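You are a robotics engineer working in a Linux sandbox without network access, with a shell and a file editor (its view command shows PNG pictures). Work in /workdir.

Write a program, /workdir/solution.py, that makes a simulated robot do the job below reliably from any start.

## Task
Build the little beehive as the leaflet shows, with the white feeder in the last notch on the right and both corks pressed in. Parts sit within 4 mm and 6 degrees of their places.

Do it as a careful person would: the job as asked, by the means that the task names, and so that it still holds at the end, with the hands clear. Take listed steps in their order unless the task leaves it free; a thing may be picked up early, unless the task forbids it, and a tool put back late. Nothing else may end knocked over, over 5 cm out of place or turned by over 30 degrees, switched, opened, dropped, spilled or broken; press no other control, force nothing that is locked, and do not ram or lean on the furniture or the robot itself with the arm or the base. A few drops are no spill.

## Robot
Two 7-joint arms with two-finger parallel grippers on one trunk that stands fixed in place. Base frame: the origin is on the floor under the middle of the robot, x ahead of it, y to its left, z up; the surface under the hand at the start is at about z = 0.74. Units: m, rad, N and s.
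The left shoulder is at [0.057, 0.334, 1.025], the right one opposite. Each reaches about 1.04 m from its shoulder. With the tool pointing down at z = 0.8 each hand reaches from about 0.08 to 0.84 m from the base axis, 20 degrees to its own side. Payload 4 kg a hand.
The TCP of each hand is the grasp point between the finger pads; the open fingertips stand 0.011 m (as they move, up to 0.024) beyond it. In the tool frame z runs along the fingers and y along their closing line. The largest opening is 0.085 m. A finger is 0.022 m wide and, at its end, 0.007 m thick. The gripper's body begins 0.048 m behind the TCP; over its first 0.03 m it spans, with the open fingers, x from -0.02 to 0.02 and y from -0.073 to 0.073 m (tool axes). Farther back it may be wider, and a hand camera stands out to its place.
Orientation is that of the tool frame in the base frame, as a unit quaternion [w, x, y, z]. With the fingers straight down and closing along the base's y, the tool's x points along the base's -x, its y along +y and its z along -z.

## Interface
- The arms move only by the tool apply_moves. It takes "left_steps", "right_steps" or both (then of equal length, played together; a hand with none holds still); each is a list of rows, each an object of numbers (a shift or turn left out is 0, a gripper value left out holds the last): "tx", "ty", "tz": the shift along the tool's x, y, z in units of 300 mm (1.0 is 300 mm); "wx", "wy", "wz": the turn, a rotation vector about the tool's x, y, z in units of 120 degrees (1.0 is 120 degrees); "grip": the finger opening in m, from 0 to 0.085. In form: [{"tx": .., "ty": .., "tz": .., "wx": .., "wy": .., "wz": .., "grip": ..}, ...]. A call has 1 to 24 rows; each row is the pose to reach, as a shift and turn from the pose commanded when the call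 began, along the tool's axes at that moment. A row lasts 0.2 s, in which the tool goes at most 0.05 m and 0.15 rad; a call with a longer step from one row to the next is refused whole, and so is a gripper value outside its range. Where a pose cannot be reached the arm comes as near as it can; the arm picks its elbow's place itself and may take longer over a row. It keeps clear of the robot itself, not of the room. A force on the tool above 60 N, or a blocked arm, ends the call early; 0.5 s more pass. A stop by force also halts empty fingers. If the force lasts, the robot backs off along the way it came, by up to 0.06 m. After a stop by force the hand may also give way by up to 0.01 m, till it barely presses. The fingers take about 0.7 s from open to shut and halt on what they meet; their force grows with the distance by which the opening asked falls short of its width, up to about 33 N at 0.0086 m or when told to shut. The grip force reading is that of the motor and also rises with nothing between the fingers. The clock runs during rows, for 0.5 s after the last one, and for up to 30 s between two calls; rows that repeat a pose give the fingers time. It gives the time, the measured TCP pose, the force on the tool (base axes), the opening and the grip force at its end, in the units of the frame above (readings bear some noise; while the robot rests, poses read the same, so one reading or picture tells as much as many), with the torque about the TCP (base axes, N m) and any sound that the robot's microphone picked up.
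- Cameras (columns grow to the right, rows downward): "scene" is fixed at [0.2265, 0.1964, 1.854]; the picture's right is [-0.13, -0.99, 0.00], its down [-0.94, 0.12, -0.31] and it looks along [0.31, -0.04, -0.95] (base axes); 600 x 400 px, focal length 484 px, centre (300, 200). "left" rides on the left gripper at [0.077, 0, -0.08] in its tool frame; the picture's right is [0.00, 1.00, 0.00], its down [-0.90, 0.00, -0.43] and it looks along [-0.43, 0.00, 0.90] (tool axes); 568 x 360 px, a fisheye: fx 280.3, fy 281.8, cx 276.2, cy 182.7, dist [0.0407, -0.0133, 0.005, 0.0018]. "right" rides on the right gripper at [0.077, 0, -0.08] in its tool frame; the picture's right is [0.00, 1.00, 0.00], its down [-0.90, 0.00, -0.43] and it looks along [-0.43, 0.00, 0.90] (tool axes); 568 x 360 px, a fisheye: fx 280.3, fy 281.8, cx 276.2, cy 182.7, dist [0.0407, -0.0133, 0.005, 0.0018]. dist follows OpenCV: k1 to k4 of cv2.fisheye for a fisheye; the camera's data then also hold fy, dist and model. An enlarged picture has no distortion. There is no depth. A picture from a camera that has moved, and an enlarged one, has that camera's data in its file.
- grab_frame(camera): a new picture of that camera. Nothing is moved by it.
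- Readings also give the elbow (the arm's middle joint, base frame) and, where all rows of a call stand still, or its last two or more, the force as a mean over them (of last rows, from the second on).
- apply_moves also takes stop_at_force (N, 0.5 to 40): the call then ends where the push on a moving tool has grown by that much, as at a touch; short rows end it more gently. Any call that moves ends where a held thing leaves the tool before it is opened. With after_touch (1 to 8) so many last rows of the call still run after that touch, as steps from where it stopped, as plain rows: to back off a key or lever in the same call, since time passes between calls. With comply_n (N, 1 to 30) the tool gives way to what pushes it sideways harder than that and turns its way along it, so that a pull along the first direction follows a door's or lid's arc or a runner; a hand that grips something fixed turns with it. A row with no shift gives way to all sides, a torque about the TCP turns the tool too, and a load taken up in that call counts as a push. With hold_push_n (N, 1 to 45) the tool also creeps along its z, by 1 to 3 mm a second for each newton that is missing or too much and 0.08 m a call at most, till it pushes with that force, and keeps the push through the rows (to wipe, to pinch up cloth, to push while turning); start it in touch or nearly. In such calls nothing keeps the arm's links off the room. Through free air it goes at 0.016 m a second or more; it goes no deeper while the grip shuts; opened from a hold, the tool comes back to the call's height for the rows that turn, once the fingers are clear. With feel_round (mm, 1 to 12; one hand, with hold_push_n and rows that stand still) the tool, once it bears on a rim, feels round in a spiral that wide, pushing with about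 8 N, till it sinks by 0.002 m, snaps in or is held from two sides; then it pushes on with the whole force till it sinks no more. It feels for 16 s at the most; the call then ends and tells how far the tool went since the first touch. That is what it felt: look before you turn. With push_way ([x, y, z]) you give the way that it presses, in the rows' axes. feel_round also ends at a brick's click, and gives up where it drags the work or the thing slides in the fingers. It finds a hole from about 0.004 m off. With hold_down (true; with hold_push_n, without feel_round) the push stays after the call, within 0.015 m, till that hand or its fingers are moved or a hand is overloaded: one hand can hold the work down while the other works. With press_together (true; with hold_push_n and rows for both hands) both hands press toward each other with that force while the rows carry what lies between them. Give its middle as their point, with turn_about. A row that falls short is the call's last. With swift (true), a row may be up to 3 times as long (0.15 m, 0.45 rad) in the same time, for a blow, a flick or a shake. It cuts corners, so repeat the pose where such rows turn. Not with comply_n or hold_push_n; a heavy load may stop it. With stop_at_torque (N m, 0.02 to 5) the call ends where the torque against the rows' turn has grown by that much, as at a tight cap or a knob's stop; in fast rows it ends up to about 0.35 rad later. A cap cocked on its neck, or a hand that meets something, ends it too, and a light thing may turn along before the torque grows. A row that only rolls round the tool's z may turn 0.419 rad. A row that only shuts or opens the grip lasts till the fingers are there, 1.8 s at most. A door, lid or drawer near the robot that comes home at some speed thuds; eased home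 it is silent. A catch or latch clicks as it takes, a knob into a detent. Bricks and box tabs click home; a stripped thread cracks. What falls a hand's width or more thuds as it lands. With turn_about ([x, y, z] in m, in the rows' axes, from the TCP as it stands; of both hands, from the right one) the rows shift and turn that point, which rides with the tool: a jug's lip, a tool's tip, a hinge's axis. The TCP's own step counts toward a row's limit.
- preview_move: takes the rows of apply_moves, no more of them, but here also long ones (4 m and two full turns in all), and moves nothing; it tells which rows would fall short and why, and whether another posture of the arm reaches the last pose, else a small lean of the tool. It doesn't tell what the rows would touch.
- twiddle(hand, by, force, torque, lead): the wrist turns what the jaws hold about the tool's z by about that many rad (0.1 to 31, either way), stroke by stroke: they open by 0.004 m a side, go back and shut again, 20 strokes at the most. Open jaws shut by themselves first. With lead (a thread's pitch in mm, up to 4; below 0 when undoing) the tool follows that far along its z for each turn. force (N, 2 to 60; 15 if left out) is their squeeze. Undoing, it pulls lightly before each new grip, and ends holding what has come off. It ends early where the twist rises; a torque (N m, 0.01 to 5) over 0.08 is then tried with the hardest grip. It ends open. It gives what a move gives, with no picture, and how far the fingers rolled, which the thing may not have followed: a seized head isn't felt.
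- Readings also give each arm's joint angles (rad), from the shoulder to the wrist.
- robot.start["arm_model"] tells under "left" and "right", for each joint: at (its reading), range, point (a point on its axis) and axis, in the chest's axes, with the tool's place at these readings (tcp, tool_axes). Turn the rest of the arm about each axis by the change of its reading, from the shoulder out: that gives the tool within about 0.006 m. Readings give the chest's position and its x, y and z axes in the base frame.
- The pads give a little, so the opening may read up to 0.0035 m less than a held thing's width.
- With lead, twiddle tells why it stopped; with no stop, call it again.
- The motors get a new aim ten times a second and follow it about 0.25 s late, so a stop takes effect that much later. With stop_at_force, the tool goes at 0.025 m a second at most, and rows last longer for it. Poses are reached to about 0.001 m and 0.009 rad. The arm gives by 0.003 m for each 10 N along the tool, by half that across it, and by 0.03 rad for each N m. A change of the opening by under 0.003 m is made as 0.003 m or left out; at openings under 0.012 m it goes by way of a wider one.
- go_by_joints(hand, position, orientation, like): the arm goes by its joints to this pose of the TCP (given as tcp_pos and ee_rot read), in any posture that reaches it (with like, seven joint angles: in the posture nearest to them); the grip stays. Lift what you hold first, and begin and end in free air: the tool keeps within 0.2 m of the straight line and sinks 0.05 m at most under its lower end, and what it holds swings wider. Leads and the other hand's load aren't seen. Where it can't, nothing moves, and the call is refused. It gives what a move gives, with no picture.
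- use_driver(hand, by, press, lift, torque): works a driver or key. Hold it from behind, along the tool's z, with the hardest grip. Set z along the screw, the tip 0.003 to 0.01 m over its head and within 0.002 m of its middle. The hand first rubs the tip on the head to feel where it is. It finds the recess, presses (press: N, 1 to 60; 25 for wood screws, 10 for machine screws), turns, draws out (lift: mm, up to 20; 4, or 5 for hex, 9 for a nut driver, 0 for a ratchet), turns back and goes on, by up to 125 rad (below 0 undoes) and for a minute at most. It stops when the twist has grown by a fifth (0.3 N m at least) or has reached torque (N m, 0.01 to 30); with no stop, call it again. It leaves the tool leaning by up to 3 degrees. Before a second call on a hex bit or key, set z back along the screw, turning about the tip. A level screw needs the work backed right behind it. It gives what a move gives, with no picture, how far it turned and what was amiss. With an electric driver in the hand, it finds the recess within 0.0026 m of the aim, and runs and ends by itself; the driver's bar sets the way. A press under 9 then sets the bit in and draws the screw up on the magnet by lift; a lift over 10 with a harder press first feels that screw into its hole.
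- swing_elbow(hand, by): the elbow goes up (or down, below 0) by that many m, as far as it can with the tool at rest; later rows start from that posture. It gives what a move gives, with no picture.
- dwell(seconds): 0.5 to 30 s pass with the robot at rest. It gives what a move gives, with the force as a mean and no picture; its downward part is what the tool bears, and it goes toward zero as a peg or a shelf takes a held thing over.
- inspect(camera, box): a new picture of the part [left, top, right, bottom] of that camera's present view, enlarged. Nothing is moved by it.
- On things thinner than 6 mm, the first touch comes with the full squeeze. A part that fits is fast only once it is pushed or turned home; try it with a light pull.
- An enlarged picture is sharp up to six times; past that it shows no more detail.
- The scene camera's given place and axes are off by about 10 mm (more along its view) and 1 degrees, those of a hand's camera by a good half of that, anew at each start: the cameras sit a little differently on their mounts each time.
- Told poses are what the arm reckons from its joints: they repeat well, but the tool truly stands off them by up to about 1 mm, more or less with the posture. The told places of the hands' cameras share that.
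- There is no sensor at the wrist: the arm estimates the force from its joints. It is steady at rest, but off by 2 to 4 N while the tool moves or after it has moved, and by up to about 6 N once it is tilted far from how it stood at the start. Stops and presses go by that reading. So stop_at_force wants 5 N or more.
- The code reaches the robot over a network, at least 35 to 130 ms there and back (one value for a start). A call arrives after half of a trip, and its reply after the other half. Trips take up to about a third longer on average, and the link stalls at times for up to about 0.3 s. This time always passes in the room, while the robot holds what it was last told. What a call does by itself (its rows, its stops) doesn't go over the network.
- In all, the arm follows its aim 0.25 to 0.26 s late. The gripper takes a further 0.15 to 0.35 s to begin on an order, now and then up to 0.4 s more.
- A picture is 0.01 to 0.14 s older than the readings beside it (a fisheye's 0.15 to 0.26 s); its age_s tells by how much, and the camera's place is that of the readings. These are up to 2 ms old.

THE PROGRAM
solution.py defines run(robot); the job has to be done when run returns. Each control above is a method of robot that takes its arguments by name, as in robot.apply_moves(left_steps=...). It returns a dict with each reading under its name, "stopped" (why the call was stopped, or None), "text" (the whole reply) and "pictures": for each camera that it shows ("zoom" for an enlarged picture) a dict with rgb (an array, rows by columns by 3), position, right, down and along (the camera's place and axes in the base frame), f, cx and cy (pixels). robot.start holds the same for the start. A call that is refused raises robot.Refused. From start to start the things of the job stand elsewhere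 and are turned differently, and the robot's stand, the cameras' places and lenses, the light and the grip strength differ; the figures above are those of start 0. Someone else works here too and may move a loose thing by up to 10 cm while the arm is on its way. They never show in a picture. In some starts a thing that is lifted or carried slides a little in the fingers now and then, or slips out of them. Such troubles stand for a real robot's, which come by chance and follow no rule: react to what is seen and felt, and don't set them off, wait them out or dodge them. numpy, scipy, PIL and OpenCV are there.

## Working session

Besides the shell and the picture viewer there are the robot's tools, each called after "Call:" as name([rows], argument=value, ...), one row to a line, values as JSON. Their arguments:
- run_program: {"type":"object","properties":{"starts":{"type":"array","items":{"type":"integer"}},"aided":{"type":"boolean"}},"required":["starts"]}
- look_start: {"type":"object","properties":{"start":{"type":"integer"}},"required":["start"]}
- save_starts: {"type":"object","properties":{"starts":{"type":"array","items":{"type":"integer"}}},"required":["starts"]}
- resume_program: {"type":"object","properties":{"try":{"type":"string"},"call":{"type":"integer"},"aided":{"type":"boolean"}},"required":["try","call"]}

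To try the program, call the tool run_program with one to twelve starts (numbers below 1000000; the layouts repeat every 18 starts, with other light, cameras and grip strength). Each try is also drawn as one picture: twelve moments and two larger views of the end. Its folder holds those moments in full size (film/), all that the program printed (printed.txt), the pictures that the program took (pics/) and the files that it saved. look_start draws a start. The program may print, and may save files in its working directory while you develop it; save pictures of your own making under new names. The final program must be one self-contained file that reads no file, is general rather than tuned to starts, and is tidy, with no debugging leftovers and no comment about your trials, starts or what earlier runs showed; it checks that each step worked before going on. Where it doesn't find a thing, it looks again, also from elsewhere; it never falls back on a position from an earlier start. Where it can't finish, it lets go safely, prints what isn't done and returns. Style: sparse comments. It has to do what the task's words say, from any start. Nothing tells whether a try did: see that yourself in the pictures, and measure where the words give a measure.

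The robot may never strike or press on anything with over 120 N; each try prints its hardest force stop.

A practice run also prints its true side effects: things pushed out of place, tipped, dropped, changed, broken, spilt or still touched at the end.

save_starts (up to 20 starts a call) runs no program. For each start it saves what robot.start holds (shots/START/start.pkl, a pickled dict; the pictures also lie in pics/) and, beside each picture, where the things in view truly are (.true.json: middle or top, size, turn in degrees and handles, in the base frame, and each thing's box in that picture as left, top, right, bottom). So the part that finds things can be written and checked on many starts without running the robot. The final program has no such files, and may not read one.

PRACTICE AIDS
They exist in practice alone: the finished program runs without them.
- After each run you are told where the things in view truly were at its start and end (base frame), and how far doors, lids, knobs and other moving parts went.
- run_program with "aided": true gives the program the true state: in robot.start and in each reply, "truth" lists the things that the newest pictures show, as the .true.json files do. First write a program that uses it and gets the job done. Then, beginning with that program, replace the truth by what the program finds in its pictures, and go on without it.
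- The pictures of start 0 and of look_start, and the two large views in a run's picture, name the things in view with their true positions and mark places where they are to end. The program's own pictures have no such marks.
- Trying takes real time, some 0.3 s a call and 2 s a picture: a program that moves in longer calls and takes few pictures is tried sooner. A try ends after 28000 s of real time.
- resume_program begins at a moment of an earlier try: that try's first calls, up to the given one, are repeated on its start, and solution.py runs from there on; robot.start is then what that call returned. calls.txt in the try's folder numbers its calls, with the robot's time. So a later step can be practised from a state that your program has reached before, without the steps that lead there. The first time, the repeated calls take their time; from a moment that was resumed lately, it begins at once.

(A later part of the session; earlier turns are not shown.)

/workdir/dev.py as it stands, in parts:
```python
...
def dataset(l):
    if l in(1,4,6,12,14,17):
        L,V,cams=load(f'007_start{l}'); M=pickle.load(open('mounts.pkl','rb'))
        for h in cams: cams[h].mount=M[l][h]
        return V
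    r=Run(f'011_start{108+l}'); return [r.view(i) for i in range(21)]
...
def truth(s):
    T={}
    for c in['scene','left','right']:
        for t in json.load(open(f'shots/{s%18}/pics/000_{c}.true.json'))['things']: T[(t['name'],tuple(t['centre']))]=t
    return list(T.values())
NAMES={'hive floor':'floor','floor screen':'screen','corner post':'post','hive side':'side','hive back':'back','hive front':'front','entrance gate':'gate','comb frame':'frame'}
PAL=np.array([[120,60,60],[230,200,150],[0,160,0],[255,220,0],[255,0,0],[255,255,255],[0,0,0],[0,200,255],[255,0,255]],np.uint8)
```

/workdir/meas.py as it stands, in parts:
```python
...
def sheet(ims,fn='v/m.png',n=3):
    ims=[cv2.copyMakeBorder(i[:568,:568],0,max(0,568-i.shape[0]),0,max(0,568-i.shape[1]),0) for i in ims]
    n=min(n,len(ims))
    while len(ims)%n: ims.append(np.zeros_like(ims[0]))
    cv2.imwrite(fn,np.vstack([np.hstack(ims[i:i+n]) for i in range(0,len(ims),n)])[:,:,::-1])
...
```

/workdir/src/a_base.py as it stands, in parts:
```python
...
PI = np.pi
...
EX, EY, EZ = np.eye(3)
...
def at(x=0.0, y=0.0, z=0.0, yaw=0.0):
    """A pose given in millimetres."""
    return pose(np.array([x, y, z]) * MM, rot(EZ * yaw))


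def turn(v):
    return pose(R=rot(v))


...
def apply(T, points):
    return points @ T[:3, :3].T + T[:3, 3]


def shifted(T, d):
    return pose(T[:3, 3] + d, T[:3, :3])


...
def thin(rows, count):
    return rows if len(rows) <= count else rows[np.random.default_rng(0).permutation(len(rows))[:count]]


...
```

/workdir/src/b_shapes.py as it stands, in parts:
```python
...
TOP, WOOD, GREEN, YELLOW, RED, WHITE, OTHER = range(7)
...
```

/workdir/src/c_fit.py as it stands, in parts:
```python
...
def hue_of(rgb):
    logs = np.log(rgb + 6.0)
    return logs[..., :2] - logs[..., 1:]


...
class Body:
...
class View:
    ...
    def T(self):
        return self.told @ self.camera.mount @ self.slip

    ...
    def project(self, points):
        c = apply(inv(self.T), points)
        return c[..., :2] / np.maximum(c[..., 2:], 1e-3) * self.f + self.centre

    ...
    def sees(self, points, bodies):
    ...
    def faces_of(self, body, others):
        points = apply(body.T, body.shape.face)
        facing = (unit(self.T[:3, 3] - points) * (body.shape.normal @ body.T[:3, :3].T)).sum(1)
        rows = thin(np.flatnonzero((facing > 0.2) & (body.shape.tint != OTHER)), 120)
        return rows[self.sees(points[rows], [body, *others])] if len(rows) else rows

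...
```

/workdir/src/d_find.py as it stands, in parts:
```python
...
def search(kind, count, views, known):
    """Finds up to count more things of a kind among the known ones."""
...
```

View /workdir/v/m.png

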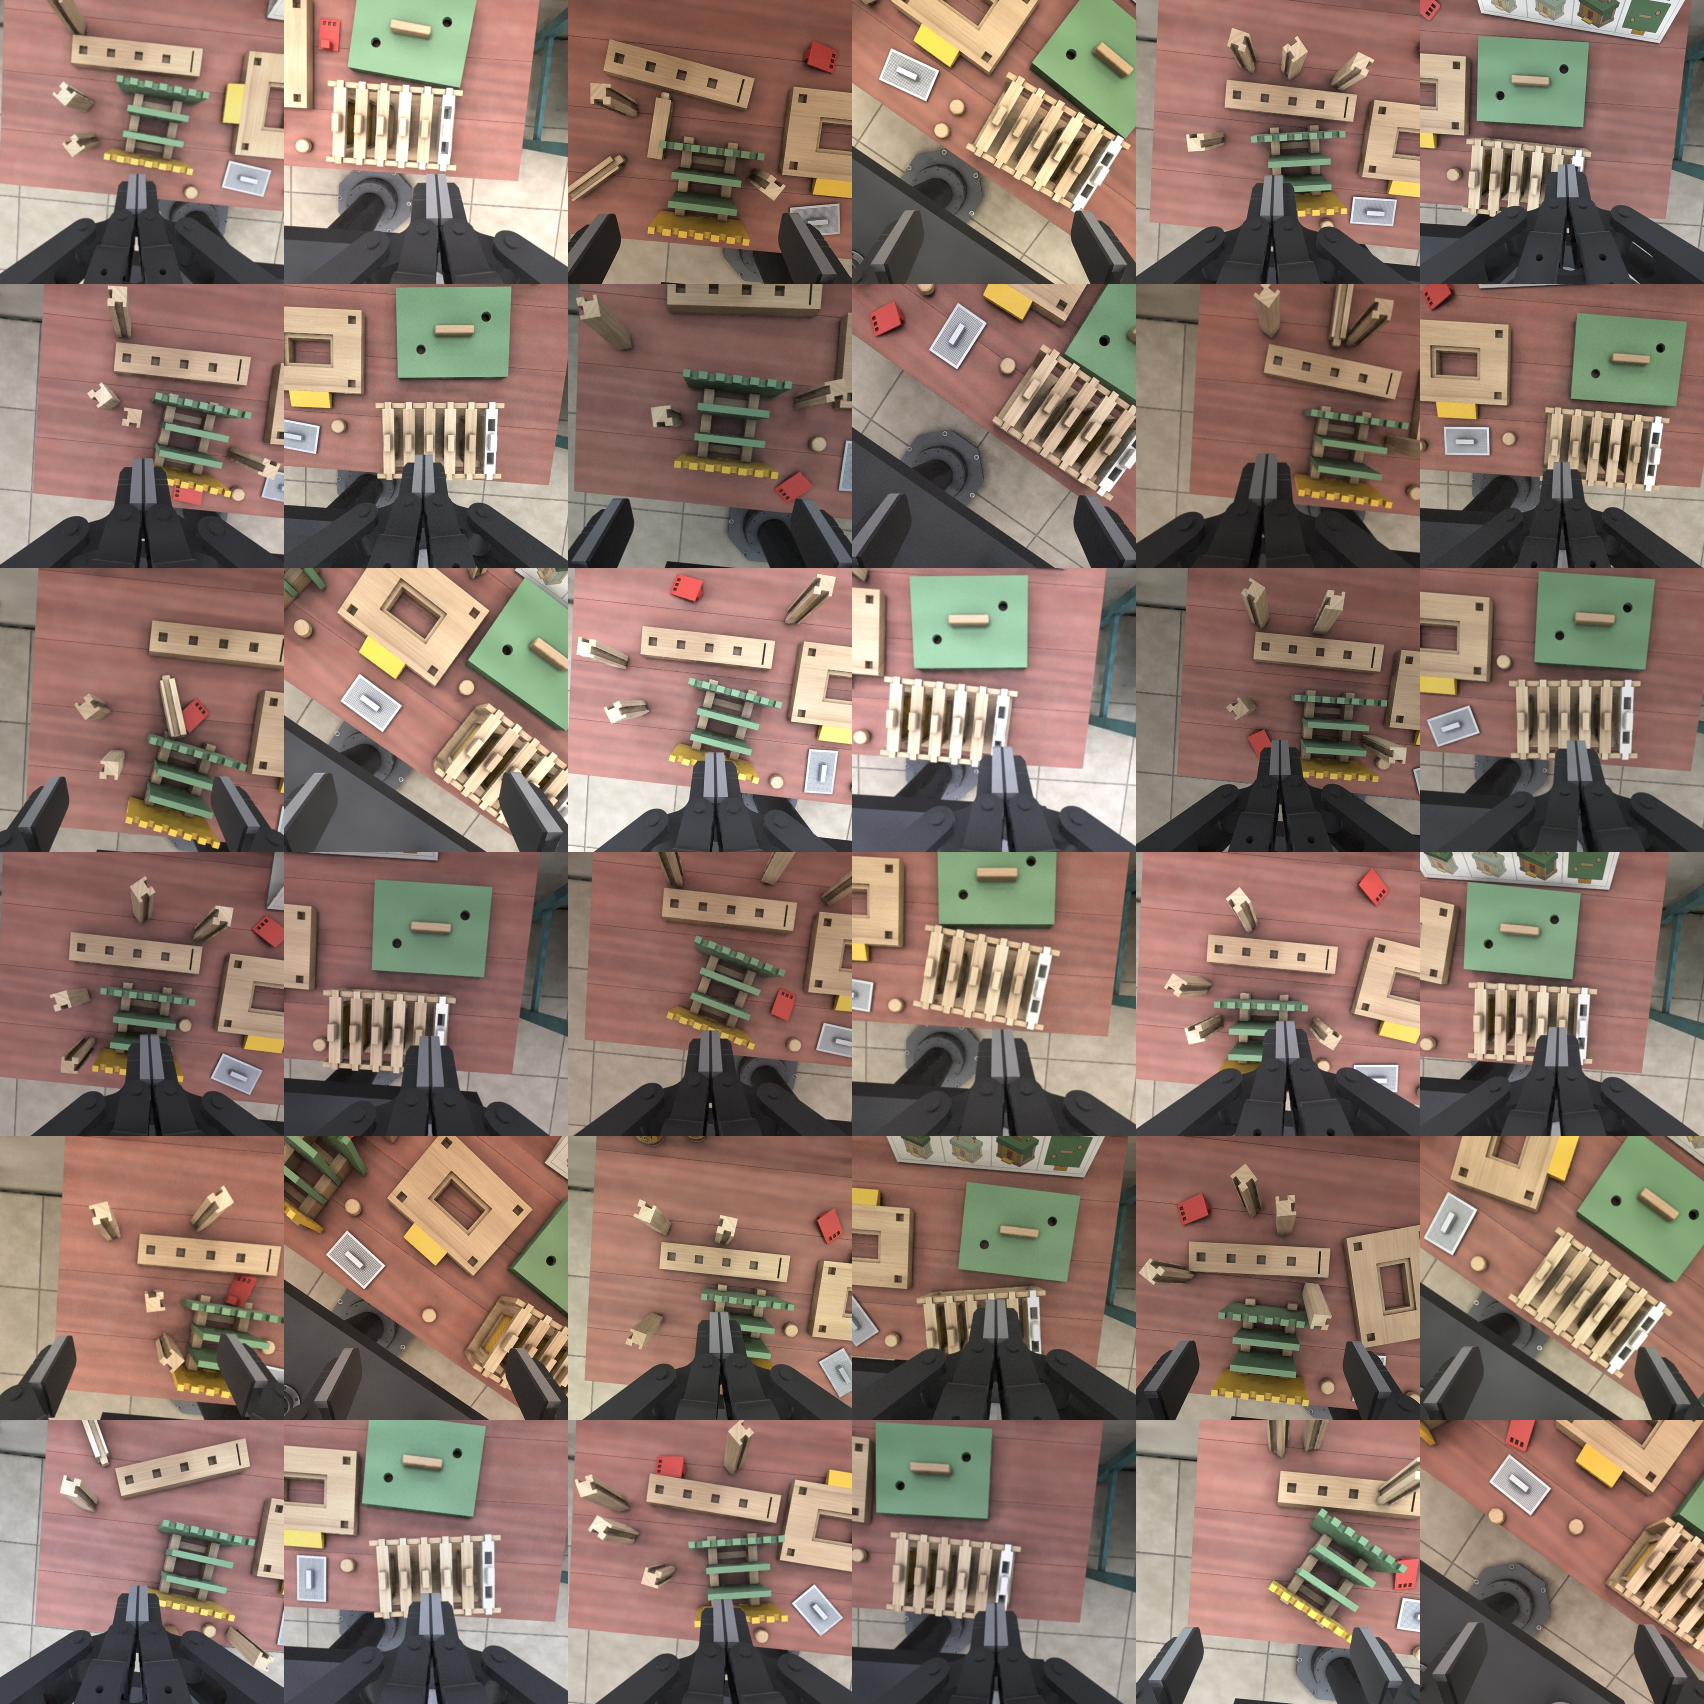

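```bash
cd /workdir; cat > t7.py <<'E'
exec(open('dev.py').read())
VERB=False
S={}
for l in range(18):
    V=dataset(l); B=[]
    for t in truth(l):
        k=NAMES.get(t['name'])
        if k in('floor','screen','side','back','front','frame') or k=='post' and abs(t['centre'][2]-.807)<.001:
            b=Body(k,turn(EZ*(np.radians(t['yaw'])+PI*(k=='post')))); b.T=shifted(b.T,np.array(t['centre'])-b.middle); B.append(b)
    fr=[b for b in B if b.kind=='frame']
    if len(fr)==5:
        f=min(fr,key=lambda b:b.T[1,3]); B.append(Body('feeder',f.T@at(40))); B.append(Body('stand',f.T@at(-60,0,-96)))
    for k in('gate','roof'): B+=search(k,1,V,B)
    for v in V:
        soft=cv2.GaussianBlur(v.smooth,(0,0),.9); flat=(cv2.dilate(soft,np.ones((5,5)))-cv2.erode(soft,np.ones((5,5)))).max(2)<30
        def add(key,uv):
            c=soft[uv[:,1],uv[:,0]][flat[uv[:,1],uv[:,0]]]; S.setdefault(key,[]).append(np.c_[hue_of(c)-v.camera.cast,c.max(1),np.full(len(c),l)])
        for b in B:
            r=v.faces_of(b,[o for o in B if o is not b])
            for tint in set(b.shape.tint[r]):
                if b.kind!='stand': add((b.kind,tint),v.project(apply(b.T,b.shape.face[r[b.shape.tint[r]==tint]])).round().astype(int))
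        P=np.c_[np.random.uniform(.35,.9,300),np.random.uniform(0,.6,300),np.full(300,.74)]; add(('table',TOP),v.project(P[v.sees(P,B)]).round().astype(int))
S={k:np.vstack(v) for k,v in S.items()}; pickle.dump(S,open('v/hues.pkl','wb'))
ims=[]
for lo,hi in((0,50),(50,90),(90,160),(160,215),(215,245),(245,256)):
    im=np.full((568,568,3),90,np.uint8)
    for g in np.arange(-.6,1.4,.2): p=int((g+.6)*284); cv2.line(im,(p,0),(p,568),(110,)*3 if abs(g)>.01 else(0,0,0)); cv2.line(im,(0,p),(568,p),(110,)*3 if abs(g)>.01 else(0,0,0))
    A=np.vstack([np.c_[a,np.full(len(a),k[1])] for k,a in S.items()]); A=thin(A[(A[:,2]>=lo)&(A[:,2]<hi)],40000); A=A[np.random.permutation(len(A))]
    p=np.clip(((A[:,:2]+.6)*284).astype(int),0,567); im[p[:,1],p[:,0]]=np.where(A[:,4:]==0,[[0,0,255]],PAL[A[:,4].astype(int)]); cv2.putText(im,f'{lo}-{hi}',(5,20),0,.6,(255,255,255)); ims.append(im)
sheet(ims)
E
time python3 t7.py
```

```text
real	1m6.550s
user	1m5.868s
sys	0m0.616s
```

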